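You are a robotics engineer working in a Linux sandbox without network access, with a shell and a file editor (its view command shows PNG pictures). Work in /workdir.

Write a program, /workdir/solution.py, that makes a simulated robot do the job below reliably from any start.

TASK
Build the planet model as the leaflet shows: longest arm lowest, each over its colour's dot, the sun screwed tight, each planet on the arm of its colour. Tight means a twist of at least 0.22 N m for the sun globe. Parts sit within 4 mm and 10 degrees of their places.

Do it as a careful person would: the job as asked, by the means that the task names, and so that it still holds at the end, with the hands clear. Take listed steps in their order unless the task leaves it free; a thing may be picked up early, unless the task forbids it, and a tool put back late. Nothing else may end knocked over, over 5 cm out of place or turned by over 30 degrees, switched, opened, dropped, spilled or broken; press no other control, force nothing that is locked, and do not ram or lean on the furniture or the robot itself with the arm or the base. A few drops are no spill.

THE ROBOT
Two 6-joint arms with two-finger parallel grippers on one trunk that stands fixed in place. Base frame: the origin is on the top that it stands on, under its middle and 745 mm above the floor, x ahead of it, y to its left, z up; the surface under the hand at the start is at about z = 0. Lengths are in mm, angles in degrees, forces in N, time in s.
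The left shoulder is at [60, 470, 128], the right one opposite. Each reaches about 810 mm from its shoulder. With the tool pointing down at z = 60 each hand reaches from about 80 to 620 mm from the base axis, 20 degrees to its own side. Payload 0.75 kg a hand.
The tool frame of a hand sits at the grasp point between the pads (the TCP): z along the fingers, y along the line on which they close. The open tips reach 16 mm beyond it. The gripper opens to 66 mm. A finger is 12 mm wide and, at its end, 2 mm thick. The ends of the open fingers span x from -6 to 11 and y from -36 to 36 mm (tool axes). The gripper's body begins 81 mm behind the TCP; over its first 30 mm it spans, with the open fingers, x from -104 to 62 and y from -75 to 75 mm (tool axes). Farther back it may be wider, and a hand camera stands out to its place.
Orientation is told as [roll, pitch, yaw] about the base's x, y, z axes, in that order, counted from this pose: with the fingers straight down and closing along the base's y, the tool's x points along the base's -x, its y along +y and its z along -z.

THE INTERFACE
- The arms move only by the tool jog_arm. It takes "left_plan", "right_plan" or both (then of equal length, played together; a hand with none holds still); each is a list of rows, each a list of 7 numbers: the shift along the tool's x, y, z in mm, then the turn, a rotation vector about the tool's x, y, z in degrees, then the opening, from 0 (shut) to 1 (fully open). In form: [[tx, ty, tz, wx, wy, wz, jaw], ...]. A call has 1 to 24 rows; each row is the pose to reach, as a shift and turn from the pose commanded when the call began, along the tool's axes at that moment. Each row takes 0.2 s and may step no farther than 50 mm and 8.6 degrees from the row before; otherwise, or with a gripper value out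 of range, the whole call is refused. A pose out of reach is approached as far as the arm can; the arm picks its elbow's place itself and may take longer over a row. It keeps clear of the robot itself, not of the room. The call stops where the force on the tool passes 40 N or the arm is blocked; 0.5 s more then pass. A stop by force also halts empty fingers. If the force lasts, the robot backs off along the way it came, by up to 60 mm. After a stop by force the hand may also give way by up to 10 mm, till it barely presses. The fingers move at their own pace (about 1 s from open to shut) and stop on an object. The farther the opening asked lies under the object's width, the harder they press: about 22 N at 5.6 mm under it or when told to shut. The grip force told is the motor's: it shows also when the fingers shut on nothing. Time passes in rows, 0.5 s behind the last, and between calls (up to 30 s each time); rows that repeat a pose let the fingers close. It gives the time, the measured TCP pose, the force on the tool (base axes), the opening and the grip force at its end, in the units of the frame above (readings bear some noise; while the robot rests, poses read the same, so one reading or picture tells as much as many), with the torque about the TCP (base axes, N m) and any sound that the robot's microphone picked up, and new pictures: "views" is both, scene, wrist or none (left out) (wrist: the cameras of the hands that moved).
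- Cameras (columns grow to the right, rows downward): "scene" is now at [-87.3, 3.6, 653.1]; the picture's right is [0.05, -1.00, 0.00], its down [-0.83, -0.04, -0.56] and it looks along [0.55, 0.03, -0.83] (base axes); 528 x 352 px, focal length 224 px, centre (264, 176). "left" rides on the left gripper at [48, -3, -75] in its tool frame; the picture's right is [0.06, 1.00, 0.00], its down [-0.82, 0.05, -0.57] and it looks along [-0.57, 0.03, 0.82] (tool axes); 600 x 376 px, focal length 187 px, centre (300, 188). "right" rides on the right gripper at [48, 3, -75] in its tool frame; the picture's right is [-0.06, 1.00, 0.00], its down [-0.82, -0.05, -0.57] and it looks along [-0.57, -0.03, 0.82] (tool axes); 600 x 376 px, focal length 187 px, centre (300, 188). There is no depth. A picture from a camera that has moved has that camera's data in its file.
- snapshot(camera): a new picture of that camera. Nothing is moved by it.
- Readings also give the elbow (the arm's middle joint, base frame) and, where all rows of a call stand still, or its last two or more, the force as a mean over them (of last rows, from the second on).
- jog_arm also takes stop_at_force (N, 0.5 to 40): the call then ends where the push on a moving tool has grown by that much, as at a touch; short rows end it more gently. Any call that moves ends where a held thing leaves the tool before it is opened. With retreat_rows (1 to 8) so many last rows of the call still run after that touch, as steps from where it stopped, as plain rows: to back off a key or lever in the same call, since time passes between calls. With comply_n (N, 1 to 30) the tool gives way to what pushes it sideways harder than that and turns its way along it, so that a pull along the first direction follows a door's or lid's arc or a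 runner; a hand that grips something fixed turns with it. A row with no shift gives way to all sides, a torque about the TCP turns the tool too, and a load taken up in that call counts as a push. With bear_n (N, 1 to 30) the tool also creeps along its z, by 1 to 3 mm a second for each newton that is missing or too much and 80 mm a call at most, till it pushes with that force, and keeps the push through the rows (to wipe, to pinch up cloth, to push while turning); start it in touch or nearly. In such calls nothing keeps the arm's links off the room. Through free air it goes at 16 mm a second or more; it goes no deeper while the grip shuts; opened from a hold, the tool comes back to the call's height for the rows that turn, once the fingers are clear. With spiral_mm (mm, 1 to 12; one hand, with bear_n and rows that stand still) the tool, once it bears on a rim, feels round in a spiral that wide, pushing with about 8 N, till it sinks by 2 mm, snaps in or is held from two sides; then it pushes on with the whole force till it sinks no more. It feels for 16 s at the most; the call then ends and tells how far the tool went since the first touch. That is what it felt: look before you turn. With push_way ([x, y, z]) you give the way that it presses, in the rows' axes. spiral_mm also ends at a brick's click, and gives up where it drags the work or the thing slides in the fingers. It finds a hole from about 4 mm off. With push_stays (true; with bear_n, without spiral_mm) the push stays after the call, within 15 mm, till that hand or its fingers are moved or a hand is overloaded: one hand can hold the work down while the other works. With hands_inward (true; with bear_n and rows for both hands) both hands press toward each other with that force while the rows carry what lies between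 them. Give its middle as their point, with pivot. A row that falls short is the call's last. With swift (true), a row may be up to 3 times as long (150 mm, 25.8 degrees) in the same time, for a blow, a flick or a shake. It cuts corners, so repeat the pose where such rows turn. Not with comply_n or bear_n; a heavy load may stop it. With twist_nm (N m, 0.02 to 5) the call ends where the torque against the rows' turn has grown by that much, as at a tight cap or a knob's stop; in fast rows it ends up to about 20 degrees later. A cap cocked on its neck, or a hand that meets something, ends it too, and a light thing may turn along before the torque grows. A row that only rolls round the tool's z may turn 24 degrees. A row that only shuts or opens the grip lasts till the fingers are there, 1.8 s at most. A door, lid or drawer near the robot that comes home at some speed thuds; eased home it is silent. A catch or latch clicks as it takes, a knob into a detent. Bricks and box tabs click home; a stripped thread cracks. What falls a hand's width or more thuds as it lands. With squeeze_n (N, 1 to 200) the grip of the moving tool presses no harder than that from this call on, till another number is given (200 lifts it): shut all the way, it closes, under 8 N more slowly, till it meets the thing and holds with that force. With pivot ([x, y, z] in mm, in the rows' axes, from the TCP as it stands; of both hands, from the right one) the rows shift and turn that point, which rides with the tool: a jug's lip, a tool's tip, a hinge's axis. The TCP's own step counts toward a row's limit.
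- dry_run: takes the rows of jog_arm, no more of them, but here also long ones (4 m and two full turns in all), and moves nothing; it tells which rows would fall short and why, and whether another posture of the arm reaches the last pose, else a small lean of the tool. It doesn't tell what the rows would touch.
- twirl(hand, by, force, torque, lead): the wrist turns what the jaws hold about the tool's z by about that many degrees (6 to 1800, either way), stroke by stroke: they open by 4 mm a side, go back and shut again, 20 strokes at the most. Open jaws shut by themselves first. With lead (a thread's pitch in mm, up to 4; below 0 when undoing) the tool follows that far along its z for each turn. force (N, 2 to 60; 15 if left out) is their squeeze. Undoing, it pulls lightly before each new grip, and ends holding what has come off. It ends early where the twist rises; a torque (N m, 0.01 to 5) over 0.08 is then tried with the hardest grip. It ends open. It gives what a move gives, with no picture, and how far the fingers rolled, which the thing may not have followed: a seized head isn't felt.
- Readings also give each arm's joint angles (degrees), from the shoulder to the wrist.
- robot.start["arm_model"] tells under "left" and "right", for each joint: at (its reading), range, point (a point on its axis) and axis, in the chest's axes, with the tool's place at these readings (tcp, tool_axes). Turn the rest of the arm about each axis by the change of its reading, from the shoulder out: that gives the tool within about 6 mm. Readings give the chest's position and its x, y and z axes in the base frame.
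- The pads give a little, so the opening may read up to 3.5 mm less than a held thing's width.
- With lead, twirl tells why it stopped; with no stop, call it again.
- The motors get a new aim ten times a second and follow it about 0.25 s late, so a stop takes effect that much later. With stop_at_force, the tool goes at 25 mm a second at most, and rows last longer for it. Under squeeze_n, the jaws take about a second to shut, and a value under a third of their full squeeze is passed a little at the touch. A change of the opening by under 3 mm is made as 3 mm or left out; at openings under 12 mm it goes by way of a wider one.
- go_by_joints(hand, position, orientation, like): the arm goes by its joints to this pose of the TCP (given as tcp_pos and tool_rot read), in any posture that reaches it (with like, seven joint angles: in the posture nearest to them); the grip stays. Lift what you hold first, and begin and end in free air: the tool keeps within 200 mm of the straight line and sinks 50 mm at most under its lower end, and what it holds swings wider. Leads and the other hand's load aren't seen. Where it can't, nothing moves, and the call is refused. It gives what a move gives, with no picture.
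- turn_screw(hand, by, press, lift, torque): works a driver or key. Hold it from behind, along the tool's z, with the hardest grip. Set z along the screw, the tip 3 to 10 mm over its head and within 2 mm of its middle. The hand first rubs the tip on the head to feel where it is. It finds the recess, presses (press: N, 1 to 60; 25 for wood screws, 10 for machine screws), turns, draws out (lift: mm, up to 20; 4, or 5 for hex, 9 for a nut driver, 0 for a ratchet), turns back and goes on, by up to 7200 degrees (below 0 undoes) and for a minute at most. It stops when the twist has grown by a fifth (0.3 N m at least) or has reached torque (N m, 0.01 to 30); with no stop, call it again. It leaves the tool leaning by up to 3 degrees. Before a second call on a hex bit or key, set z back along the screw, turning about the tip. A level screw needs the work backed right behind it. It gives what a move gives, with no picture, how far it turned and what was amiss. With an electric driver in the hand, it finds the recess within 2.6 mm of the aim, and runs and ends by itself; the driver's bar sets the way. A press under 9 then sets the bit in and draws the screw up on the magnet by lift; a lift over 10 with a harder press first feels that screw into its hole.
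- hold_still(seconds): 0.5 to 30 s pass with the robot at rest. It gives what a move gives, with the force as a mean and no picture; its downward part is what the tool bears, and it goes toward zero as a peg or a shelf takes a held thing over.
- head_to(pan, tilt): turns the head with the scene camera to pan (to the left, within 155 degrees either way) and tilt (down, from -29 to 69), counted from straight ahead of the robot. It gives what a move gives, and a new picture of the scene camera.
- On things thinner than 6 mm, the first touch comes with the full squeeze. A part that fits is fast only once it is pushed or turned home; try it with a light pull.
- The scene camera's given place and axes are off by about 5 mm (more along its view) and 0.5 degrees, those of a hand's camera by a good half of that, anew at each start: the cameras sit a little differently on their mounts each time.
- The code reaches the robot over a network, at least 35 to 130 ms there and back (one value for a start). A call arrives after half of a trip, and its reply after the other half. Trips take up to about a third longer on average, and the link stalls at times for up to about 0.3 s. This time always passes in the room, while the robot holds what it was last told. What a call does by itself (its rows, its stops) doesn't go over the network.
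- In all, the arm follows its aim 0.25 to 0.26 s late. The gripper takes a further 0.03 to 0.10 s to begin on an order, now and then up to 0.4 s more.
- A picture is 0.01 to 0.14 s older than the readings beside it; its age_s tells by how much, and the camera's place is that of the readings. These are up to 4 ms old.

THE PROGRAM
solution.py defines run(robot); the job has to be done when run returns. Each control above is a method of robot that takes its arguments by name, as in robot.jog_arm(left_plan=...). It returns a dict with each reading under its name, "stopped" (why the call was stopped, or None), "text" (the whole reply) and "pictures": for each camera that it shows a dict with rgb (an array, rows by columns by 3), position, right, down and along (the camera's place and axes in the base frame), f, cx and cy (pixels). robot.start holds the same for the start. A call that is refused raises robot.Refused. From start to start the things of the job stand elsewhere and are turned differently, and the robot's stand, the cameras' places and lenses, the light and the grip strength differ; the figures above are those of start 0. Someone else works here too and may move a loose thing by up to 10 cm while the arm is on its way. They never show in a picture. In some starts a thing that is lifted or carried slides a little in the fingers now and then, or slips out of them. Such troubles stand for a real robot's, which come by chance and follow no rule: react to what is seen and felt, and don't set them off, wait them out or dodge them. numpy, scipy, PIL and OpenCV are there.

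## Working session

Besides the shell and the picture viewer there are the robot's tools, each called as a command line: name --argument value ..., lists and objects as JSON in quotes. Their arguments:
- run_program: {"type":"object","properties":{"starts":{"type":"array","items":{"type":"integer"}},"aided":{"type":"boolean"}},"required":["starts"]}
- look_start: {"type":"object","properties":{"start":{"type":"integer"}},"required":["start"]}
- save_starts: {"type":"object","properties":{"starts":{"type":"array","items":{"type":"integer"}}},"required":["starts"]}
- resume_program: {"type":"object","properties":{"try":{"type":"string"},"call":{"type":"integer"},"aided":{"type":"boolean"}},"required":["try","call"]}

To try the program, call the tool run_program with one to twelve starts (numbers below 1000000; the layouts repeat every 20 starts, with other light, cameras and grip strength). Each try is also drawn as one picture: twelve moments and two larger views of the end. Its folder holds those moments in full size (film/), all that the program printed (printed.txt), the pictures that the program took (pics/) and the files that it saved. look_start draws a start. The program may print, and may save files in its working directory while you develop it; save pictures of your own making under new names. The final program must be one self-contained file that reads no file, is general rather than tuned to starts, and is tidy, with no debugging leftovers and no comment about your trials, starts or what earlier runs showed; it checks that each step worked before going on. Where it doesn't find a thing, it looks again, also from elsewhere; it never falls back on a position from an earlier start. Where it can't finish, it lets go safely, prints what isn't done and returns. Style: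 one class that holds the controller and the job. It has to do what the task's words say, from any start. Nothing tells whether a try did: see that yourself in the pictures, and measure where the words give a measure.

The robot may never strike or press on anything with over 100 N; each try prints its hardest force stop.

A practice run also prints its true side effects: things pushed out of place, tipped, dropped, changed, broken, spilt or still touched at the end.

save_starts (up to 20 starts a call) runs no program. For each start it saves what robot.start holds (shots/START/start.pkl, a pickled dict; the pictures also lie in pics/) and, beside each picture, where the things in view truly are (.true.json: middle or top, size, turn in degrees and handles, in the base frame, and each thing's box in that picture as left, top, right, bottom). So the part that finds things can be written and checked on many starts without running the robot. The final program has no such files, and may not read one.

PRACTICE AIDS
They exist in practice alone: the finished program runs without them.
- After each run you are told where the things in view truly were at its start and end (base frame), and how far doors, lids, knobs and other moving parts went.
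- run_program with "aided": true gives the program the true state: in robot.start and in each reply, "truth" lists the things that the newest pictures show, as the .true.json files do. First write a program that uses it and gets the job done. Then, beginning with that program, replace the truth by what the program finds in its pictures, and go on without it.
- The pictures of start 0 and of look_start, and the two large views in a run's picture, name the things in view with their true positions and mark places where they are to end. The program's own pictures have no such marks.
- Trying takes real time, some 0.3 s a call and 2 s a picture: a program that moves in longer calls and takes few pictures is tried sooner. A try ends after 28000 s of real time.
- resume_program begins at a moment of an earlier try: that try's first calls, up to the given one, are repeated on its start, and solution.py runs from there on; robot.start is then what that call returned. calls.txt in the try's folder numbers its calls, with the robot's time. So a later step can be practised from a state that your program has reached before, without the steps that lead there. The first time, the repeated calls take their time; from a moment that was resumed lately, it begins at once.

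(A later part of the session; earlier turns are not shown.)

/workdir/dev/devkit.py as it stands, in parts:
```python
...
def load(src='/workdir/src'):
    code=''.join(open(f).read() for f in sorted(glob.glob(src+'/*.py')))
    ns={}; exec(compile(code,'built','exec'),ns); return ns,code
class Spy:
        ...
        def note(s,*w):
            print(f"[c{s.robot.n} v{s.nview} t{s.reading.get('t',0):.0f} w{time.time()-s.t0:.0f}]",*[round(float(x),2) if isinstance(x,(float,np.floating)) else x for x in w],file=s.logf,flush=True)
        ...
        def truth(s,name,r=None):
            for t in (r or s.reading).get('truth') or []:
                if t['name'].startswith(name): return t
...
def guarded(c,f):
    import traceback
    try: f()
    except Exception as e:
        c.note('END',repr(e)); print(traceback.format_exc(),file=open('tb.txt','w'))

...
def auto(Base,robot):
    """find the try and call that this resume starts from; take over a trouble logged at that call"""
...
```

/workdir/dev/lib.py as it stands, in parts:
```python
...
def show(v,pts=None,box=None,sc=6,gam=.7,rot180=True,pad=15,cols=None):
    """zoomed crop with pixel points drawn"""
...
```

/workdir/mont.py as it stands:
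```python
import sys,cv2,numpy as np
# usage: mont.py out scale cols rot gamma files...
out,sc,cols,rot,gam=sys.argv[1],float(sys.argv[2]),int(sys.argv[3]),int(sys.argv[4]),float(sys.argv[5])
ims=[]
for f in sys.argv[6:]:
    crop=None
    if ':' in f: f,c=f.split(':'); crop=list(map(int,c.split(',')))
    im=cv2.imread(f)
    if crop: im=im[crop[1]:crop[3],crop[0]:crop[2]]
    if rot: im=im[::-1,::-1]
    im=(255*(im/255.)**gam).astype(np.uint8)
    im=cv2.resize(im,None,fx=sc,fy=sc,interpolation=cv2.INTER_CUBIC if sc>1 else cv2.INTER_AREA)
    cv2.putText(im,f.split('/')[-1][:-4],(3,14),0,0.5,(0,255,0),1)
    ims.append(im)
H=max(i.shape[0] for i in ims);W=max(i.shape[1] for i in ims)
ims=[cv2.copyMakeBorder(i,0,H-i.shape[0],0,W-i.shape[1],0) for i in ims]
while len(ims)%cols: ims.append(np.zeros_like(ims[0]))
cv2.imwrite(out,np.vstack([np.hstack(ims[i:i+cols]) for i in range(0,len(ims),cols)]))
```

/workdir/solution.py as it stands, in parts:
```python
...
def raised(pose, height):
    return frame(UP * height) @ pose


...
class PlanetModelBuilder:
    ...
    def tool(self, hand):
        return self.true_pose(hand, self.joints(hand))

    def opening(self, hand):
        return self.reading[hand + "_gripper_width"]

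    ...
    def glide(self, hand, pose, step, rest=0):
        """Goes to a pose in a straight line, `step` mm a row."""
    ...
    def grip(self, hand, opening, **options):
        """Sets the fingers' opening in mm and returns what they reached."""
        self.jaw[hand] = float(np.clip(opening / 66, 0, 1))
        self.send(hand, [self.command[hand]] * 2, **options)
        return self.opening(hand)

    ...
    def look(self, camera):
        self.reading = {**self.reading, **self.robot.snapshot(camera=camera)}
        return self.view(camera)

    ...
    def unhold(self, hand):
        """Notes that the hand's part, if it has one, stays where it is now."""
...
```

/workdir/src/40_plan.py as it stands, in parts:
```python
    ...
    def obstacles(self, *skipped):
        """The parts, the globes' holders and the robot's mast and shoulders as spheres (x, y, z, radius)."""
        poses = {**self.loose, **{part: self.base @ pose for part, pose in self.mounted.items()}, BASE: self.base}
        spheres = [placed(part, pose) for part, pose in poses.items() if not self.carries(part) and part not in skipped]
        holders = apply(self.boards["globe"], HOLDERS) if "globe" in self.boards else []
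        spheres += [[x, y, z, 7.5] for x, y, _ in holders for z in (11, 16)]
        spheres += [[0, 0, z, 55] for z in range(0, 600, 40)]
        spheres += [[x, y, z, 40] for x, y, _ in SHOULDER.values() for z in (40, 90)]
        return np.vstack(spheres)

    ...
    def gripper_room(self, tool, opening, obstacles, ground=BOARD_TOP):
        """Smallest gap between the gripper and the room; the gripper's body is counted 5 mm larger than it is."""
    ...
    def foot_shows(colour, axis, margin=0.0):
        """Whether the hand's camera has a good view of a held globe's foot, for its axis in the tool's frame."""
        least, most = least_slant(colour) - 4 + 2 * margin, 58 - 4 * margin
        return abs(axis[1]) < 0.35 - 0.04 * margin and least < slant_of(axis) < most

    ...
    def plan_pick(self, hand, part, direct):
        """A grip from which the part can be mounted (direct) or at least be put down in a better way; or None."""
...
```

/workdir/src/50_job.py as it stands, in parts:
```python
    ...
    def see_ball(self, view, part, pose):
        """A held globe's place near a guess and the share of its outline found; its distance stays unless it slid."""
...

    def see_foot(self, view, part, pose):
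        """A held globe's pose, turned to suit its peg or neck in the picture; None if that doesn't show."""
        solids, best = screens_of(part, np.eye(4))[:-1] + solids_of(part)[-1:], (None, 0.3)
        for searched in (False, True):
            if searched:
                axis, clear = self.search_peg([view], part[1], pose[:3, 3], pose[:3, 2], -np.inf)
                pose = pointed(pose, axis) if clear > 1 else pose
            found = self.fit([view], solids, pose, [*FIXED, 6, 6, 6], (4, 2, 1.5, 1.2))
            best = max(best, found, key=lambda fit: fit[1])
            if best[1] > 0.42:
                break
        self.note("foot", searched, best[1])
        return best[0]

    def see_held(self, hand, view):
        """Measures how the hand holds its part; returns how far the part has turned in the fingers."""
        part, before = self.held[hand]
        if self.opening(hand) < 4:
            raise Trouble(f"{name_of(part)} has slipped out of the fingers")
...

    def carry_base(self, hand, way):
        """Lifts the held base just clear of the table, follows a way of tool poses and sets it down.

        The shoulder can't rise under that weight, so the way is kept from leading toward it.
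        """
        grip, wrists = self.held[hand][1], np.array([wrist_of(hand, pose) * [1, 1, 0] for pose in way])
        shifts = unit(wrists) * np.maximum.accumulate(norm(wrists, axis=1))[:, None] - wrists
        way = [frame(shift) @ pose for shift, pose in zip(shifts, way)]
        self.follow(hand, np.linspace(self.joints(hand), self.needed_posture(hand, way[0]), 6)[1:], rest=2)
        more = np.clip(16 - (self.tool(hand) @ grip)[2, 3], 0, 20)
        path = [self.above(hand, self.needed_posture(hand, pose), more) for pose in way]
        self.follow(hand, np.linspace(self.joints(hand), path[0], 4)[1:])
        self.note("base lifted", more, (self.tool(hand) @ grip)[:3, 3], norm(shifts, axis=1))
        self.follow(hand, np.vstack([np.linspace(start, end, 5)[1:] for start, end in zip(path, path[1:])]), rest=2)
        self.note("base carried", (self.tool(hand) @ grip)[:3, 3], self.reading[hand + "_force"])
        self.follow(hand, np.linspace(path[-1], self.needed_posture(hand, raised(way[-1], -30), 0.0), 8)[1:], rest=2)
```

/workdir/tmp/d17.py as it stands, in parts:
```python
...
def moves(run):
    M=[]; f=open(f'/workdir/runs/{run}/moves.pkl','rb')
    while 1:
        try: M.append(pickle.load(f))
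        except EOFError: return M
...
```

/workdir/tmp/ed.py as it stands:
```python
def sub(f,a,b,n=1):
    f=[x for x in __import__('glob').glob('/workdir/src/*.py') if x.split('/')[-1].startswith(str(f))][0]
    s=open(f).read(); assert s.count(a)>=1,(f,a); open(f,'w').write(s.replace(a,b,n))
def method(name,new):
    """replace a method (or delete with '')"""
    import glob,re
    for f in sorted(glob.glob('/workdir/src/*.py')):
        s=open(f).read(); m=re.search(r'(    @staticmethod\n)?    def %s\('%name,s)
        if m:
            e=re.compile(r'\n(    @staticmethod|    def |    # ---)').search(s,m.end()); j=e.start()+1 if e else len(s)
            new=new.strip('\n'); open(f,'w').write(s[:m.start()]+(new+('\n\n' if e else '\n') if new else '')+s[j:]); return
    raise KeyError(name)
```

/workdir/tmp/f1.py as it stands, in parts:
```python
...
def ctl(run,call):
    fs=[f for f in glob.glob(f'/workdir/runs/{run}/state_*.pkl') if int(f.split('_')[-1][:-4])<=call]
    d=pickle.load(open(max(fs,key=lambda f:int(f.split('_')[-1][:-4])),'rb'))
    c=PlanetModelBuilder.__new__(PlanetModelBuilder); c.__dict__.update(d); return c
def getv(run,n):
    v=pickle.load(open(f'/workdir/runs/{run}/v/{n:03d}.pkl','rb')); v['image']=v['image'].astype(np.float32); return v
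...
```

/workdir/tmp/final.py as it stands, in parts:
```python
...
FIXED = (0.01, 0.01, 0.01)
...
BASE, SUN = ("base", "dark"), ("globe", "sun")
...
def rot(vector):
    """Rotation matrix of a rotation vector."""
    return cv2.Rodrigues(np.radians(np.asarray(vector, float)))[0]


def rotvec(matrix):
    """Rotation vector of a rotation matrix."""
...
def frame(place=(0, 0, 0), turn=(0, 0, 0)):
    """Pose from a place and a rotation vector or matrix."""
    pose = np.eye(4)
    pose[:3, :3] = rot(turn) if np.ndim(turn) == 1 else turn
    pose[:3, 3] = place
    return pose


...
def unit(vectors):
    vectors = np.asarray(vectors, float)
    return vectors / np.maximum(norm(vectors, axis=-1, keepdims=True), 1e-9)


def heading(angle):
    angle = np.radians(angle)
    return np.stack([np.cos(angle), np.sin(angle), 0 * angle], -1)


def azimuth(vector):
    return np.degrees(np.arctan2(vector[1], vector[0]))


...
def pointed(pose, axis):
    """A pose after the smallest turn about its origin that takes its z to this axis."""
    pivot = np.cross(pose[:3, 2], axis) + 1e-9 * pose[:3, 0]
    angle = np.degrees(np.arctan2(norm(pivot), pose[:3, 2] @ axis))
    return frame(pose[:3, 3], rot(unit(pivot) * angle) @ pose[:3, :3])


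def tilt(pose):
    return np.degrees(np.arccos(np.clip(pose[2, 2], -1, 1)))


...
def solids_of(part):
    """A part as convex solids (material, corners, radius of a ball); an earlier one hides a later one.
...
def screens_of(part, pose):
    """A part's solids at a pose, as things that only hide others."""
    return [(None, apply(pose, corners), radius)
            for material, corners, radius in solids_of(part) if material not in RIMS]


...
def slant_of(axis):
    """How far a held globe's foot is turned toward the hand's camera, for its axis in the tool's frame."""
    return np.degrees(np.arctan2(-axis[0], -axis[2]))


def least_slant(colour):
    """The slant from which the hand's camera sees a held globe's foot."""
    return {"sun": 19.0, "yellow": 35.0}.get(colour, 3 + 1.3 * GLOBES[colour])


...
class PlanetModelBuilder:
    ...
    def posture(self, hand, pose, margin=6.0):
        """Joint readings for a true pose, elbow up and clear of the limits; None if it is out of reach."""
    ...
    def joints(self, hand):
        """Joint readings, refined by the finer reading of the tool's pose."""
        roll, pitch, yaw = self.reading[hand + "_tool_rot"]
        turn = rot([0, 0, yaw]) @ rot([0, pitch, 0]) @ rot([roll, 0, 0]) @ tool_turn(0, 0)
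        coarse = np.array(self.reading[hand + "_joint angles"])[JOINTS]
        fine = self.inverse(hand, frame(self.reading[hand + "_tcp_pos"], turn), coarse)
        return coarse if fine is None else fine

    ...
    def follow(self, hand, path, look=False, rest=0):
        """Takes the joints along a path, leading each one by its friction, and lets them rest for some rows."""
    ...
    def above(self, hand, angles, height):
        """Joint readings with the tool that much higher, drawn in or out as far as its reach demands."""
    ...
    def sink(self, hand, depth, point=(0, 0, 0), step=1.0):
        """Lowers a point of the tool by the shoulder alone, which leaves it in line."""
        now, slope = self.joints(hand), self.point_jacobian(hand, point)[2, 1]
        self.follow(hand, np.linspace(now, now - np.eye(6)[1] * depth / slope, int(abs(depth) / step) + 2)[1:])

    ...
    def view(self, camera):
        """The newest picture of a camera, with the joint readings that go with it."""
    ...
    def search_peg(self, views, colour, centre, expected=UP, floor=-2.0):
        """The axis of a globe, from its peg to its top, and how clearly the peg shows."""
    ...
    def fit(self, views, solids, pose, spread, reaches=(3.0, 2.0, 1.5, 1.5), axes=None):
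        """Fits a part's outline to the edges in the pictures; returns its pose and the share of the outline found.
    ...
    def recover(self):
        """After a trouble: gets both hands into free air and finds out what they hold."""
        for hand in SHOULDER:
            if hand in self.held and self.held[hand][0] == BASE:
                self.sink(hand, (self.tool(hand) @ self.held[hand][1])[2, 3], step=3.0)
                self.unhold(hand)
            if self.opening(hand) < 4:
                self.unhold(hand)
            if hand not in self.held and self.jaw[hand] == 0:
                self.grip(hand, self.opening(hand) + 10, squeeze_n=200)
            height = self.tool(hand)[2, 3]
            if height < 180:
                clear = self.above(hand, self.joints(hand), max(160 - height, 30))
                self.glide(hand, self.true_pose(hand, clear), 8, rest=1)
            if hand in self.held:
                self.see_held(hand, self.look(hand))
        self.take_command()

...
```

```bash
cd /workdir && cat g.sh; ./g.sh 064_start2046 45 75 | cut -c1-200; sed -n 52,68p runs/064_start2046/texts.txt | cut -c1-330; python - <<'E'
import pickle,numpy as np
np.set_printoptions(precision=1,suppress=True,linewidth=200)
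f=open('runs/064_start2046/moves.pkl','rb')
while 1:
    m=pickle.load(f)
    if m['n']>72: break
    if m['n']>50: print(m['n'],m['by'],m['up'],m['held'],m['force'],m['q1'])
E
```

```text
#!/bin/bash
# g.sh run from to [exclude] [width]
awk -v a=$2 -v b=$3 '{c=substr($1,3)+0; if(c>=a&&c<=b) print}' /workdir/runs/$1/log.txt | grep -vE "located|STATE|${4:-zzzz}" | sed -E "s/ t[0-9]+ w[0-9]+\]/]/; s/[(),']//g; s/np.float64//g; s/ +/ /g; s/\[ /[/g; s/ \]/]/g" | cut -c1-${5:-140}
[c51 v31] at grip [0.05 -0.77 0.19]
[c52 v31] gripped base dark 11.9 12 25.7
[c54 v31] base lifted 7.9 [339.81 39.65 13.77] [0. 0. 0. 0. 0. 0. 0.]
[c57 v31] TROUBLE the left hand was stopped: stopped in row 14 left hand: the held thing left the tool; the commanded pose is now the measur
[c61 v31] TROUBLE the left hand was stopped: stopped in row 1 left hand: the force on the tool passed its limit at 47 N the readings are fro
[c65 v32] base 0.92 [312.94 6.69 -0.55] -116.71 0.01
[c67 v33] base 0.94 [312.84 6.66 -0.5] -116.86 0.01
[c69 v34] base 0.9 [312.61 7.02 -0.02] -116.8 0.06
[c75 v34] at grip [-0.03 0.13 -0.79]
52 jog_arm left joints allow a turn about the tool's z of: [180.0, -170.0]
53 jog_arm left joints allow a turn about the tool's z of: [180.0, -170.0]
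54 jog_arm left joints allow a turn about the tool's z of: [180.0, -170.0]
55 jog_arm left joints allow a turn about the tool's z of: [110.0, -240.0] / stopped in row 14 (left hand): the held thing left the tool; the commanded pose is now the measured one
56 go_by_joints 
57 go_by_joints 
58 jog_arm left joints allow a turn about the tool's z of: [110.0, -240.0]
59 jog_arm left joints allow a turn about the tool's z of: [110.0, -240.0] / stops so far: 1, the hardest at 47 N / stopped in row 1 (left hand): the force on the tool passed its limit at 47 N (the readings are from after the stop); the commanded pose is now the measured one
60 go_by_joints stops so far: 1, the hardest at 47 N
61 go_by_joints stops so far: 1, the hardest at 47 N
62 jog_arm left joints allow a turn about the tool's z of: [110.0, -230.0] / stops so far: 1, the hardest at 47 N
63 go_by_joints stops so far: 1, the hardest at 47 N
64 go_by_joints stops so far: 1, the hardest at 47 N
65 jog_arm left joints allow a turn about the tool's z of: [150.0, -190.0] / stops so far: 1, the hardest at 47 N
66 jog_arm left joints allow a turn about the tool's z of: [150.0, -190.0] / stops so far: 1, the hardest at 47 N
67 jog_arm left joints allow a turn about the tool's z of: [150.0, -190.0] / stops so far: 1, the hardest at 47 N
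68 jog_arm left joints allow a turn about the tool's z of: [140.0, -200.0] / stops so far: 1, the hardest at 47 N
51 settle close_on None [-3.7, 5.7, 1.2] [58.1 26.  82.3 -5.4 58.7  4.9]
52 close_on shift_base None [-6.2, 8.8, 0.3] [58.1 26.  82.3 -5.  58.9  4.7]
53 carry_base shift_base ('base', 'dark') [1.3, -0.8, -20.4] [58.2 26.1 80.2 -5.4 62.9  4.9]
54 carry_base shift_base ('base', 'dark') [2.4, -1.7, -20.2] [58.3 26.1 78.9 -5.2 64.7  4.9]
58 sink recover ('base', 'dark') [-10.0, 18.4, 20.0] [ 56.8  30.   70.    9.1  75.9 -64.1]
62 glide recover None [0.1, -0.9, -5.9] [ 57.   29.   62.4   9.1  85.  -62.1]
65 travel look_at None [1.1, -1.2, -5.2] [ 60.6  27.5  53.9  -4.8 103.7 -16.8]
66 move_base advance None [4.2, -6.5, -1.3] [ 60.6  27.5  53.9  -4.9 103.7 -16.8]
67 travel look_at None [1.5, -2.3, 5.5] [ 60.9  30.1  55.8  -4.7  99.4 -16.9]
68 travel approach None [7.1, -13.3, 0.5] [ 58.6  23.9  77.2   4.3  67.4 -32.1]
70 shift_base move_base None [5.8, -9.4, -1.4] [ 58.6  23.9  77.2   4.3  67.4 -32.1]
71 glide close_on None [0.6, 0.0, 3.6] [ 59.1  26.   78.1   4.1  64.5 -31.8]
72 glide close_on None [1.7, -2.3, 3.3] [ 59.4  28.1  79.    4.3  61.6 -32.1]
```

```bash
cd /workdir && cat > tmp/sol_c.py <<'E'
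import sys; sys.path.insert(0,'/workdir/dev')
import devkit; ns,_=devkit.load(); globals().update(ns)
def run(robot):
    c=devkit.auto(PlanetModelBuilder,robot)
    def go():
        h='left'
        def st(n): c.note(n,c.tool(h)[:3,3],c.opening(h),c.reading[h+'_force'],c.reading[h+'_grasp_force'],c.truth('planet model'))
        st('start'); c.look(h); st('looked')
        c.unhold(h)
        for i in range(5):
            c.glide(h,raised(c.tool(h),15),5,rest=1); c.look(h); st('up')
        c.grip(h,66); c.look(h); st('open')
    devkit.guarded(c,go)
E
cp tmp/sol_c.py solution.py
```

```text
(no output)
```

resume_program --try "064_start2046" --call 57 --aided true

```text
start 2046: the program ran to its end; ended at 167 s after 13 calls; force stops 0; side effects: none; picture: runs/066_start2046/film.png
truly, at the start (base frame, mm): planet model base middle [344.0, 36.0, 60.0], turned -82.0 degrees; purple planet arm middle [293.0, 362.0, 55.0], turned -3.0 degrees; neptune globe middle [473.0, -202.0, 27.0], turned -146.0 degrees; teal planet arm middle [291.0, 478.0, 50.0], turned -3.0 degrees; uranus globe middle [236.0, -381.0, 28.0], turned 59.0 degrees; yellow planet arm middle [275.0, 305.0, 44.0], turned -3.0 degrees; saturn globe middle [340.0, -265.0, 33.0], turned 180.0 degrees; orange planet arm middle [272.0, 421.0, 39.0], turned -3.0 degrees; jupiter globe middle [354.0, -139.0, 26.0], turned 12.0 degrees; red planet arm middle [438.0, 413.0, 33.0], turned 177.0 degrees; mars globe middle [284.0, -208.0, 23.0], turned 154.0 degrees; blue planet arm middle [392.0, 232.0, 20.0], turned -163.0 degrees; earth globe middle [323.0, -326.0, 25.0], turned -22.0 degrees; white planet arm middle [454.0, 471.0, 22.0], turned 177.0 degrees; venus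 globe middle [200.0, -302.0, 25.0], turned -77.0 degrees; grey planet arm middle [455.0, 354.0, 17.0], turned 177.0 degrees
truly, at the end (base frame, mm): planet model base middle [311.0, 10.0, 60.0], turned -116.0 degrees; purple planet arm middle [293.0, 362.0, 55.0], turned -3.0 degrees; neptune globe middle [473.0, -202.0, 27.0], turned -146.0 degrees; teal planet arm middle [291.0, 478.0, 50.0], turned -3.0 degrees; uranus globe middle [236.0, -381.0, 28.0], turned 59.0 degrees; yellow planet arm middle [275.0, 305.0, 44.0], turned -3.0 degrees; saturn globe middle [340.0, -265.0, 33.0], turned 180.0 degrees; orange planet arm middle [272.0, 421.0, 39.0], turned -3.0 degrees; jupiter globe middle [354.0, -139.0, 26.0], turned 12.0 degrees; red planet arm middle [438.0, 413.0, 33.0], turned 177.0 degrees; mars globe middle [284.0, -208.0, 23.0], turned 154.0 degrees; blue planet arm middle [392.0, 232.0, 20.0], turned -163.0 degrees; earth globe middle [323.0, -326.0, 25.0], turned -22.0 degrees; white planet arm middle [454.0, 471.0, 22.0], turned 177.0 degrees; venus globe middle [200.0, -302.0, 25.0], turned -77.0 degrees; grey planet arm middle [455.0, 354.0, 17.0], turned 177.0 degrees
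(np.float64(1.655978667554372), '064_start2046', 57)
```

```bash
cd /workdir && cp tmp/final_063.py solution.py; d=$(ls -d runs/066_*); cut -c1-250 $d/log.txt; python mont.py tmp/m.png 1 3 0 0.6 $(ls $d/pics/*left.png | tail -7| head -6)
```

```text
[c57 v31 t154 w0] start [312.95  19.59 121.42] 0.0 [-3.7, 4.4, -4.3] 19.5 {'name': 'planet model base', 'centre': [311.0, 10.0, 60.0], 'size': [200.0, 200.0, 119.0], 'yaw': -116.0, 'tilt': 0, 'foot_top_z': [0.0, 119.0]}
[c58 v32 t154 w1] looked [312.95  19.59 121.42] 0.0 [-3.7, 4.4, -4.3] 19.5 {'name': 'planet model base', 'centre': [311.0, 10.0, 60.0], 'size': [200.0, 200.0, 119.0], 'yaw': -116.0, 'tilt': 0, 'foot_top_z': [0.0, 119.0]}
[c60 v33 t156 w2] up [314.28  17.57 138.17] 0.0 [0.0, 0.7, -6.0] 19.8 {'name': 'planet model base', 'centre': [311.0, 10.0, 60.0], 'size': [200.0, 200.0, 119.0], 'yaw': -116.0, 'tilt': 0, 'foot_top_z': [0.0, 119.0]}
[c62 v34 t158 w4] up [314.85  16.68 155.64] 0.0 [1.2, -0.6, -5.9] 19.5 {'name': 'planet model base', 'centre': [311.0, 10.0, 60.0], 'size': [200.0, 200.0, 119.0], 'yaw': -116.0, 'tilt': 0, 'foot_top_z': [0.0, 119.0]}
[c64 v35 t160 w5] up [315.19  15.62 175.49] 0.0 [-0.5, 0.4, -5.4] 19.7 {'name': 'planet model base', 'centre': [311.0, 10.0, 60.0], 'size': [200.0, 200.0, 119.0], 'yaw': -116.0, 'tilt': 0, 'foot_top_z': [0.0, 119.0]}
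[c66 v36 t163 w7] up [315.78  14.57 191.9 ] 0.0 [-8.2, 13.2, -5.2] 19.5 {'name': 'planet model base', 'centre': [311.0, 10.0, 60.0], 'size': [200.0, 200.0, 119.0], 'yaw': -116.0, 'tilt': 0, 'foot_top_z': [0.0, 119.0]}
[c68 v37 t165 w9] up [316.41  13.43 207.13] 0.0 [-8.3, 13.1, -6.4] 19.4 {'name': 'planet model base', 'centre': [311.0, 10.0, 60.0], 'size': [200.0, 200.0, 119.0], 'yaw': -116.0, 'tilt': 0, 'foot_top_z': [0.0, 119.0]}
[c70 v38 t167 w10] open [317.3   13.04 207.8 ] 65.9 [2.5, -4.0, 5.0] 0.1 {'name': 'planet model base', 'centre': [311.0, 10.0, 60.0], 'size': [200.0, 200.0, 119.0], 'yaw': -116.0, 'tilt': 0, 'foot_top_z': [0.0, 119.0]}
```

View /workdir/tmp/m.png

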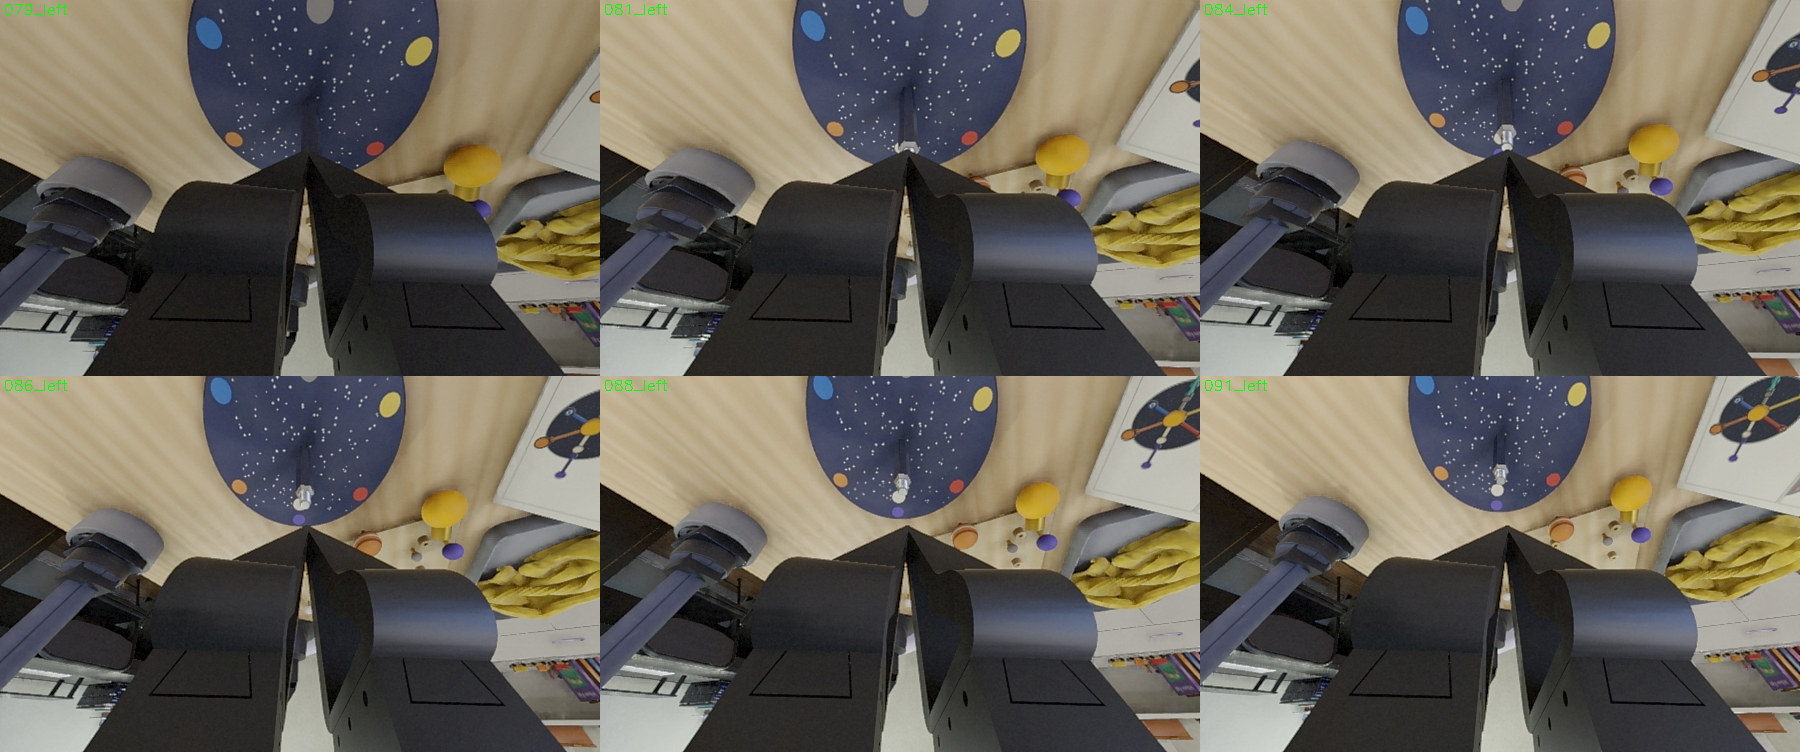

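```bash
cd /workdir && cat > tmp/f5.py <<'E'
import pickle,glob,sys,numpy as np
for run in sys.argv[1:]:
    last=None
    for f in sorted(glob.glob(f'runs/{run}/v/*.pkl'))[:112]:
        v=pickle.load(open(f,'rb'))
        for t in v['truth'] or []:
            if t['name'].startswith('sun'):
                k=(tuple(t['centre']),t['tilt'])
                if k!=last: print(run,f[-7:-4],v['call'],v['camera'],k,np.round(v['tool'][:3,3]) if 'tool' in v else '', 'prev seen', prevn if last else None)
                last=k; prevn=(f[-7:-4],v['call'])
E
python tmp/f5.py 064_start2046 046_start166 045_start46; ./g.sh 064_start2046 405 445
```

```text
064_start2046 036 88 left ((454.0, -129.0, 25.0), 114) [191. 371.  99.] prev seen None
046_start166 033 64 left ((454.0, -129.0, 25.0), 114) [189. 365.  91.] prev seen None
046_start166 109 464 right ((455.0, -129.0, 83.0), 114) [ 455. -119.   87.] prev seen ('108', 453)
046_start166 110 465 right ((136.0, -180.0, 74.0), 96) [ 136. -178.   82.] prev seen ('109', 464)
045_start46 035 76 left ((454.0, -129.0, 25.0), 114) [193. 356.  94.] prev seen None
[c409 v99] base 0.86 [250.68 -3.23 -1.31] 152.62 0.07
[c409 v99] held arm grey [1.06 0.02 18.76] [-0.08 0. -1.] -151.59 0.66 23.5 0
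[c409 v99] aim [-0.6 1.38 111.61] [0.34 1.26 0.15]
[c414 v99] settled [-0.14 0.37 110.18]
[c416 v100] base 0.85 [251.35 -4.43 0.04] 152.65 0.02
[c416 v100] held arm grey [0.81 0.04 19.02] [-0.07 0. -1.] -151.19 0.58 23.5 0
[c416 v100] aim [0.43 0.02 96.81] [0.36 -0.04 -0.35]
[c417 v100] down [0.61 0.35 1.41] [6.8 -18.6 0.7]
[c418 v100] down [0.49 0.1 -0.77] [1.3 -5.9 8.0]
[c419 v100] down [0.49 0.1 -0.77] [-1.5 2.4 6.7]
[c423 v101] mounted arm grey [-0.19 -0.31 -0.18] [0.38 1.6 -0.86] 0.74
[c427 v103] peg sun [0.01 0.98 0.21] 5.36 -2.46 0.0
[c429 v104] pick globe sun [459.67 -122.64 21.58] [459.71 -122.49 21.31] [459.7 -122.61 21.51] 0.56 79.48
[c436 v104] at grip [-0.54 -0.75 -0.34]
[c437 v104] gripped globe sun 46.2 48.0 25.0
[c440 v105] foot True 0.3
[c440 v105] held globe sun [1.46 0. 6.66] [-1. -0. -0.08] -90.01 0.63 46.2 1
[c442 v106] foot True 0.3
[c442 v106] held globe sun [1.46 0. 6.66] [-1. -0. -0.08] -90.01 0.65 46.2 2
[c445 v106] put down globe sun [139.36 -208.66 23.73] 65.49
```

```bash
cd /workdir && rm -rf tmp/src_063 && cp -r src tmp/src_063 && cat > tmp/e1.py <<'E'
import sys; sys.path.insert(0,'/workdir/tmp')
from ed import *
sub('00','''def tilt(pose):''','''def swung(pose, view):
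    """A globe's pose with its foot swung far toward and away from a camera, and a little to the sides."""
    pivot = unit(np.cross(pose[:3, 2], pose[:3, 3] - view["pose"][:3, 3]))
    return [pointed(pose, unit(rot(pivot * swing) @ pose[:3, 2] + pivot * aside))
            for swing in range(-60, 61, 12) for aside in (-0.16, 0, 0.16)]


def tilt(pose):''')
method('see_foot','''
    def see_foot(self, view, part, pose):
        """A held globe's pose, turned to suit its peg or neck in the picture; None if that doesn't show.

        A foot that is found far from where it was has to show plainly.
        """
        solids, plain = screens_of(part, np.eye(4))[:-1] + solids_of(part)[-1:], 0.56 if part == SUN else 0.45
        spread, reaches = [*FIXED, 6, 6, 6], (4, 2, 1.5, 1.2)
        fits = [self.fit([view], solids, pose, spread, reaches)]
        if fits[0][1] < plain:
            axis, clear = self.search_peg([view], part[1], pose[:3, 3], pose[:3, 2], -np.inf)
            guesses = swung(pointed(pose, axis) if clear > 1 else pose, view)
            others = [self.fit([view], solids, guess, spread, reaches) for guess in guesses]
            fits += [fit for fit in others if fit[1] > max(plain, fits[0][1] + 0.08)]
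        found, support = max(fits, key=lambda fit: fit[1])
        self.note("foot", len(fits) > 1, support, fits[0][1])
        return pointed(pose, found[:3, 2]) if support > 0.3 else None
''')
E
python tmp/e1.py; cat > tmp/f6.py <<'E'
import sys,re; sys.path.insert(0,'/workdir/tmp')
from f1 import *
from multiprocessing import Pool
old,_=devkit.load('/workdir/tmp/src_063')
def job(f):
    run=f.split('/')[1]; L=open(f).read().split('\n'); prev=None; out=[]
    for i,l in enumerate(L):
        if '] gripped (\'globe\'' in l: prev=None
        m=re.search(r"\[c(\d+) v(\d+).*held \('globe', '(\w+)'\) \[([^\]]*)\] \[([^\]]*)\]",l)
        if not m: continue
        pos=np.array(m[4].split(),float); ax=unit(np.array(m[5].split(),float)); part=('globe',m[3])
        ft=re.search(r'foot (\w+) ([\d.]+)',L[i-1])
        if ft and float(ft[2])<0.6:
            try: v=getv(run,int(m[2])); c=ctl(run,int(m[1]))
            except Exception as e: prev=ax; continue
            notes=[]; c.note=lambda *w: notes.append(w)
            p0=ax if prev is None else prev
            pose=v['tool']@pointed(frame(pos),p0)
            r=c.see_foot(v,part,pose)
            new=None if r is None else r[:3,2]@v['tool'][:3,:3]
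            tr=[t['tilt'] for t in v['truth'] or [] if norm(np.array(t['centre'])-pose[:3,3])<14 and 'globe' in t['name']]
            oldn=float(ft[2])<=0.3
            d=None if new is None else np.degrees(np.arccos(min(1,new@ax)))
            if (new is None)!=oldn or (d or 0)>3:
                out.append(f"{run} v{m[2]} {m[3]} prior {slant_of(p0):.0f} old {'None' if oldn else round(slant_of(ax))} {ft[2]} new {None if new is None else (round(slant_of(new)),round(float(new[1]),2))} {notes[-1][2]:.2f} tilt {None if r is None else round(tilt(r))} true {tr}")
            else: out.append('')
        prev=ax
    return out
if __name__=='__main__':
    fs=sorted(glob.glob('runs/04[2-8]_*/log.txt')+glob.glob('runs/064_*/log.txt'))
    with Pool(8) as p: R=sum(p.map(job,fs),[])
    print(len(R)); print('\n'.join(r for r in R if r))
E
nproc; time OMP_NUM_THREADS=1 python tmp/f6.py
```

```text
2
338
044_start32 v182 yellow prior 36 old 38 0.42 new (33, 0.0) 0.38 tilt 3 true [4]
044_start32 v186 yellow prior 38 old 42 0.57 new (37, 0.01) 0.53 tilt 1 true [6]
044_start37 v169 yellow prior 36 old 43 0.51 new (36, -0.0) 0.49 tilt 0 true [1]
044_start39 v102 sun prior -96 old None 0.3 new (-85, 0.1) 0.80 tilt 91 true []
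044_start39 v166 orange prior 29 old 58 0.31 new (98, -0.03) 0.47 tilt 70 true [1]
044_start39 v169 orange prior 29 old 63 0.36 new None 0.24 tilt None true [1]
044_start42 v181 orange prior 29 old 67 0.37 new (27, -0.01) 0.39 tilt 2 true []
044_start42 v182 orange prior 67 old 27 0.47 new None 0.02 tilt None true []
044_start45 v182 yellow prior 34 old 35 0.53 new (31, 0.02) 0.43 tilt 3 true [5]
044_start47 v141 grey prior 45 old None 0.3 new (43, -0.19) 0.69 tilt 2 true []
044_start47 v149 white prior 25 old 24 0.43 new (100, -0.1) 0.53 tilt 75 true [1]
044_start48 v105 sun prior 26 old 26 0.31 new None 0.29 tilt None true []
045_start40 v134 grey prior 50 old 40 0.53 new (56, 0.13) 0.75 tilt 22 true []
045_start46 v108 sun prior 92 old None 0.3 new (119, -0.21) 0.88 tilt 112 true []
045_start46 v109 sun prior 92 old None 0.3 new (120, -0.2) 0.90 tilt 95 true []
045_start46 v113 sun prior 93 old 93 0.52 new (78, -0.09) 0.75 tilt 77 true []
045_start46 v114 sun prior 93 old 95 0.54 new (73, -0.09) 0.85 tilt 43 true []
045_start54 v166 orange prior 130 old 130 0.43 new (132, -0.16) 0.47 tilt 120 true [40]
045_start54 v167 orange prior 130 old None 0.3 new (132, -0.16) 0.47 tilt 96 true [60]
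045_start55 v161 yellow prior 34 old 34 0.32 new None 0.29 tilt None true [1]
046_start162 v115 sun prior 23 old None 0.3 new (23, 0.0) 0.32 tilt 0 true []
046_start162 v133 grey prior 30 old 30 0.31 new None 0.26 tilt None true []
046_start162 v161 red prior 46 old 46 0.44 new (37, 0.15) 0.70 tilt 73 true [74]
046_start166 v109 sun prior 93 old None 0.3 new (123, -0.2) 0.89 tilt 116 true [114]
046_start166 v114 sun prior 93 old 93 0.51 new (78, -0.08) 0.77 tilt 78 true []
046_start166 v115 sun prior 93 old 93 0.51 new (77, -0.08) 0.75 tilt 52 true []
046_start167 v112 sun prior 33 old None 0.3 new (47, 0.05) 0.88 tilt 71 true []
046_start167 v113 sun prior 33 old 50 0.44 new (45, 0.05) 0.88 tilt 12 true []
046_start167 v184 yellow prior 35 old 41 0.55 new (35, -0.03) 0.50 tilt 1 true [5]
046_start168 v112 sun prior 24 old 24 0.4 new (157, -0.0) 0.58 tilt 132 true []
046_start168 v164 orange prior 29 old 35 0.37 new None 0.00 tilt None true []
046_start178 v148 grey prior 23 old None 0.3 new (114, -0.06) 0.49 tilt 92 true []
064_start2046 v105 sun prior 85 old None 0.3 new (122, -0.15) 0.85 tilt 115 true []
064_start2046 v106 sun prior 85 old None 0.3 new (122, -0.15) 0.89 tilt 102 true []
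real	0m14.996s
user	0m27.466s
sys	0m1.196s
```

```bash
cd /workdir && cat > tmp/e1.py <<'E'
import sys; sys.path.insert(0,'/workdir/tmp')
from ed import *
method('see_foot','''
    def see_foot(self, view, part, pose):
        """A held globe's pose, turned to suit its peg or neck in the picture; None if that doesn't show.

        The farther from its last place a foot is found, the more plainly it has to show.
        """
        def fitted(guess, doubt):
            found, support = self.fit([view], solids, guess, [*FIXED, 6, 6, 6], (4, 2, 1.5, 1.2))
            found = pointed(pose, found[:3, 2])
            return found, support - doubt * np.interp(norm(rotvec(inv(pose) @ found)), [0, 60], [0.25, 1])

        solids = screens_of(part, np.eye(4))[:-1] + solids_of(part)[-1:]
        fits = [fitted(pose, 0.0)]
        if fits[0][1] < 0.6:
            axis, clear = self.search_peg([view], part[1], pose[:3, 3], pose[:3, 2], -np.inf)
            guesses = swung(pose, view) + swung(pointed(pose, axis), view) * int(clear > 1)
            fits += [fitted(guess, 0.22) for guess in guesses]
        found, support = max(fits, key=lambda fit: fit[1])
        self.note("foot", len(fits) > 1, support, fits[0][1])
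        return found if support > 0.3 else None
''')
E
python tmp/e1.py; time OMP_NUM_THREADS=1 python tmp/f6.py
```

```text
338
044_start32 v182 yellow prior 36 old 38 0.42 new (33, 0.0) 0.38 tilt 3 true [4]
044_start32 v186 yellow prior 38 old 42 0.57 new (37, 0.01) 0.53 tilt 1 true [6]
044_start37 v169 yellow prior 36 old 43 0.51 new (36, -0.0) 0.49 tilt 0 true [1]
044_start38 v128 grey prior 22 old None 0.3 new (31, 0.03) 0.33 tilt 9 true []
044_start38 v145 blue prior 84 old 84 0.45 new (72, -0.03) 0.51 tilt 60 true [68]
044_start39 v102 sun prior -96 old None 0.3 new (-85, 0.1) 0.71 tilt 91 true []
044_start39 v166 orange prior 29 old 58 0.31 new (43, -0.08) 0.31 tilt 15 true [1]
044_start39 v169 orange prior 29 old 63 0.36 new None 0.26 tilt None true [1]
044_start42 v181 orange prior 29 old 67 0.37 new (27, -0.01) 0.39 tilt 2 true []
044_start42 v182 orange prior 67 old 27 0.47 new None 0.28 tilt None true []
044_start45 v182 yellow prior 34 old 35 0.53 new (31, 0.02) 0.43 tilt 3 true [5]
044_start47 v129 grey prior 52 old 52 0.56 new (48, 0.1) 0.56 tilt 66 true []
044_start47 v141 grey prior 45 old None 0.3 new (43, -0.19) 0.69 tilt 2 true []
044_start48 v105 sun prior 26 old 26 0.31 new None 0.29 tilt None true []
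045_start40 v134 grey prior 50 old 40 0.53 new (56, 0.13) 0.75 tilt 22 true []
045_start46 v108 sun prior 92 old None 0.3 new (119, -0.21) 0.74 tilt 112 true []
045_start46 v109 sun prior 92 old None 0.3 new (120, -0.2) 0.76 tilt 95 true []
045_start46 v113 sun prior 93 old 93 0.52 new (78, -0.09) 0.69 tilt 77 true []
045_start46 v114 sun prior 93 old 95 0.54 new (73, -0.09) 0.74 tilt 43 true []
045_start54 v166 orange prior 130 old 130 0.43 new (132, -0.16) 0.39 tilt 120 true [40]
045_start54 v167 orange prior 130 old None 0.3 new (132, -0.16) 0.40 tilt 96 true [60]
045_start55 v161 yellow prior 34 old 34 0.32 new None 0.29 tilt None true [1]
046_start162 v115 sun prior 23 old None 0.3 new (23, 0.0) 0.32 tilt 0 true []
046_start162 v133 grey prior 30 old 30 0.31 new None 0.29 tilt None true []
046_start162 v161 red prior 46 old 46 0.44 new (37, 0.15) 0.70 tilt 73 true [74]
046_start166 v109 sun prior 93 old None 0.3 new (123, -0.2) 0.74 tilt 116 true [114]
046_start166 v110 sun prior 93 old None 0.3 new (124, -0.2) 0.75 tilt 99 true [96]
046_start166 v114 sun prior 93 old 93 0.51 new (78, -0.08) 0.71 tilt 78 true []
046_start166 v115 sun prior 93 old 93 0.51 new (77, -0.08) 0.65 tilt 52 true []
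046_start167 v112 sun prior 33 old None 0.3 new (47, 0.05) 0.79 tilt 71 true []
046_start167 v113 sun prior 33 old 50 0.44 new (45, 0.05) 0.79 tilt 12 true []
046_start167 v184 yellow prior 35 old 41 0.55 new (35, -0.03) 0.50 tilt 1 true [5]
046_start168 v164 orange prior 29 old 35 0.37 new None 0.22 tilt None true []
046_start168 v187 yellow prior 35 old 33 0.42 new (40, -0.0) 0.46 tilt 6 true [2]
064_start2046 v105 sun prior 85 old None 0.3 new (122, -0.15) 0.70 tilt 115 true []
064_start2046 v106 sun prior 85 old None 0.3 new (122, -0.15) 0.74 tilt 102 true []
real	0m42.148s
user	1m21.191s
sys	0m1.430s
```

```bash
cd /workdir && cat > tmp/e1.py <<'E'
import sys; sys.path.insert(0,'/workdir/tmp')
from ed import *
sub('50','[0, 60], [0.25, 1])','[0, 60], [0.4, 1])')
sub('50','fitted(guess, 0.22)','fitted(guess, 0.24)')
sub('40','least, most = least_slant(colour) - 4 + 2 * margin, 58 - 4 * margin','least, most = least_slant(colour) - 4 + 2 * margin, (46 if colour == "sun" else 58) - 4 * margin')
sub('40','''        spheres += [[0, 0, z, 55] for z in range(0, 600, 40)]''','''        spheres += [[0, 0, z, np.interp(z, [50, 130, 200, 260], [48, 30, 30, 55])] for z in range(0, 600, 20)]''')
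sub('80','''            if hand in self.held and self.held[hand][0] == BASE:
                self.sink(hand, (self.tool(hand) @ self.held[hand][1])[2, 3], step=3.0)
                self.unhold(hand)
''','''            if hand in self.held and self.held[hand][0] == BASE:
                self.leave_base(hand)
''')
sub('50','''    def carry_base(self''','''    def leave_base(self, hand):
        """Sets the held base down where it is; fingers that have lost it rise clear of its post instead."""
        if self.opening(hand) < 4:
            self.unhold(hand)
            self.follow(hand, self.swing(hand, self.joints(hand), self.above(hand, self.joints(hand), 60)), rest=1)
        else:
            self.sink(hand, (self.tool(hand) @ self.held[hand][1])[2, 3], step=3.0)
            self.unhold(hand)

    def carry_base(self''')
E
python tmp/e1.py; cat > tmp/f7.py <<'E'
import sys; sys.path.insert(0,'/workdir/tmp')
from f1 import *
run='064_start2046'; c=ctl(run,440)
vs=[getv(run,n) for n in (105,110,115,117)]
for n in (491,512,514,517):
    v=getv(run,105); v['image']=np.float32(Image.open(f'runs/063_start2046/pics/{n}_right.png').convert('RGB')); v['n']=-n; vs.append(v)
for v in vs:
    pose=v['tool']@frame([1.7,0,6.7]); pose,s=c.see_ball(v,SUN,pose); out=[]
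    for sl in (20,26,32,38,42,46,55,70,85,100):
        notes=[]; c.note=lambda *w: notes.append(w)
        ax=v['tool'][:3,:3]@-unit([np.sin(np.radians(sl)),0,np.cos(np.radians(sl))])
        r=c.see_foot(v,SUN,pointed(pose,ax))
        out.append(f"{sl}>{'-' if r is None else round(slant_of(r[:3,2]@v['tool'][:3,:3]))}:{notes[-1][2]:.2f}")
    print(v['n'],' '.join(out))
E
python tmp/f7.py
```

```text
105 20>121:0.64 26>121:0.62 32>121:0.64 38>121:0.63 42>121:0.64 46>121:0.63 55>121:0.63 70>121:0.67 85>121:0.70 100>121:0.73
110 20>78:0.56 26>78:0.57 32>76:0.55 38>76:0.57 42>78:0.59 46>78:0.60 55>78:0.62 70>78:0.68 85>77:0.66 100>78:0.61
115 20>36:0.72 26>36:0.86 32>36:0.86 38>36:0.86 42>36:0.86 46>36:0.86 55>36:0.71 70>36:0.68 85>36:0.64 100>36:0.62
117 20>36:0.57 26>36:0.71 32>36:0.71 38>36:0.71 42>36:0.71 46>36:0.59 55>36:0.57 70>36:0.54 85>36:0.50 100>36:0.47
-491 20>-119:0.54 26>-119:0.54 32>-119:0.48 38>-119:0.55 42>-119:0.56 46>-119:0.52 55>-119:0.55 70>-119:0.54 85>-119:0.54 100>-119:0.54
-512 20>84:0.32 26>84:0.32 32>84:0.35 38>84:0.35 42>49:0.40 46>84:0.39 55>84:0.40 70>84:0.44 85>84:0.58 100>84:0.42
-514 20>87:0.30 26>-:0.29 32>87:0.36 38>56:0.31 42>56:0.33 46>87:0.38 55>55:0.45 70>87:0.36 85>87:0.49 100>156:0.41
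-517 20>88:0.53 26>88:0.52 32>88:0.55 38>88:0.60 42>87:0.63 46>87:0.63 55>87:0.63 70>88:0.69 85>87:0.62 100>88:0.69
```

```bash
cd /workdir && cat > tmp/f8.py <<'E'
import sys; sys.path.insert(0,'/workdir/tmp')
from f1 import *
run='064_start2046'; c=ctl(run,425); c.note=lambda *w:None
print(c.base[:3,3],azimuth(c.base[:3,0]),list(c.mounted)[-1],c.held)
mast=np.array([[0,0,z,np.interp(z,[50,130],[47,22])] for z in range(0,600,15)])
c.permitted=lambda hand,tool,op: c.posture(hand,tool) is not None and c.gripper_room(tool,op,mast,-50)>9
for part,place in ((SUN,[70,0,24]),(('globe','red'),[60,0,9]),(('globe','teal'),[90,-20,14]),(SUN,[110,0,24])):
  out=[]
  for yaw in range(90,271,20):
    c.base=frame([240,0,0],[0,0,yaw]); ok=0
    for way in (0,90,180,270):
        keep=c.loose[part]; c.loose[part]=frame(place,heading(way+20)*65)
        ok+=any(c.plan_pick(h,part,False) for h in ('right','left')); c.loose[part]=keep
    out.append(f'{yaw}:{ok}')
  print(part,place,out,flush=True)
E
time python tmp/f8.py
```

```text
[251.35  -4.43   0.04] 152.65302478765412 ('arm', 'grey') {}
('globe', 'sun') [70, 0, 24] ['90:0', '110:0', '130:0', '150:0', '170:0', '190:0', '210:0', '230:0', '250:0', '270:0']
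('globe', 'red') [60, 0, 9] ['90:0', '110:0', '130:0', '150:0', '170:0', '190:0', '210:0', '230:0', '250:0', '270:0']
('globe', 'teal') [90, -20, 14] ['90:0', '110:0', '130:2', '150:0', '170:2', '190:0', '210:0', '230:0', '250:0', '270:0']
('globe', 'sun') [110, 0, 24] ['90:0', '110:2', '130:2', '150:0', '170:0', '190:0', '210:2', '230:0', '250:0', '270:2']
real	1m46.794s
user	1m46.602s
sys	0m0.084s
```

```bash
cd /workdir && cat > tmp/f9.py <<'E'
import re,glob,pickle,numpy as np
for f in sorted(glob.glob('runs/0[2-6]*_*/log.txt')):
    L=open(f).read().split('\n')
    for i,l in enumerate(L):
        if 'TROUBLE' in l and ('left the tool' in l or 'slipped' in l):
            g=next((x for x in L[i::-1] if '] gripped' in x),None)
            if not g: continue
            part=re.search(r"\('\w+', '\w+'\)",g)[0]
            pk=next((x for x in L[i::-1] if '] pick '+part in x),'')
            loc=next((x for x in L[i:] if '] located '+part in x),'')
            t=lambda x:int(re.search(r' t(\d+)',x)[1]); c=lambda x:int(re.search(r'c(\d+)',x)[1])
            P=lambda x:(re.findall(r'\[([-\d. ]+)\]',x) or [''])[0]
            print(f[5:-8],part,'dt',t(l)-t(g),'dc',c(l)-c(g),'from',np.round(np.array(P(pk).split(),float)),'to',np.round(np.array(P(loc).split(),float)))
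E
python tmp/f9.py
```

```text
020_start15 ('arm', 'yellow') dt 3 dc 2 from [211. 235.   8.] to [210. 232.   8.]
020_start6 ('arm', 'teal') dt 5 dc 3 from [222. 486.   9.] to [227. 485.   9.]
031_start10 ('arm', 'teal') dt 11 dc 5 from [158. 391.  14.] to []
031_start2 ('arm', 'purple') dt 5 dc 3 from [191. 252.   7.] to []
035_start1 ('arm', 'orange') dt 6 dc 3 from [198. 359.   7.] to [192. 363.   8.]
035_start10 ('base', 'dark') dt 9 dc 4 from [] to []
035_start16 ('base', 'dark') dt 14 dc 6 from [] to []
035_start18 ('arm', 'yellow') dt 5 dc 3 from [201. 297.   8.] to [196. 298.   8.]
036_start22 ('arm', 'red') dt 3 dc 2 from [346. 113.   3.] to [345. 112.   3.]
039_start23 ('arm', 'red') dt 7 dc 5 from [476. 401.  10.] to [475. 344.  10.]
039_start23 ('arm', 'grey') dt 7 dc 3 from [239. -12.  62.] to [239.  -8.  70.]
039_start23 ('arm', 'grey') dt 10 dc 6 from [232.  -4.  65.] to [235.  -7.  13.]
039_start25 ('arm', 'blue') dt 5 dc 3 from [359. 373.   9.] to [350. 372.   8.]
039_start33 ('arm', 'purple') dt 4 dc 2 from [207. 352.   8.] to [206. 351.   8.]
044_start42 ('base', 'dark') dt 15 dc 7 from [] to []
044_start48 ('arm', 'white') dt 6 dc 4 from [484. 363.   6.] to [493. 365.   7.]
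044_start49 ('arm', 'purple') dt 4 dc 3 from [139. 380.  -0.] to [139. 378.  -1.]
045_start41 ('arm', 'purple') dt 4 dc 3 from [194. 301.   8.] to [194. 300.   8.]
045_start41 ('arm', 'orange') dt 7 dc 6 from [196. 360.   8.] to [177. 351.   7.]
046_start168 ('arm', 'purple') dt 4 dc 3 from [225. 245.   7.] to [224. 244.   8.]
046_start168 ('arm', 'purple') dt 4 dc 3 from [224. 244.   8.] to [224. 242.   7.]
046_start171 ('globe', 'sun') dt 6 dc 4 from [ 157. -208.   22.] to [ 232. -161.   31.]
046_start173 ('arm', 'orange') dt 5 dc 4 from [215. 417.   8.] to [213. 417.   8.]
046_start173 ('arm', 'red') dt 7 dc 6 from [474. 402.   9.] to [510. 392.  13.]
046_start178 ('globe', 'sun') dt 8 dc 6 from [ 440. -349.   47.] to [ 508. -285.   23.]
064_start2046 ('base', 'dark') dt 10 dc 5 from [] to []
064_start2046 ('globe', 'orange') dt 7 dc 6 from [ 359. -141.   33.] to [441. -74.  16.]
```

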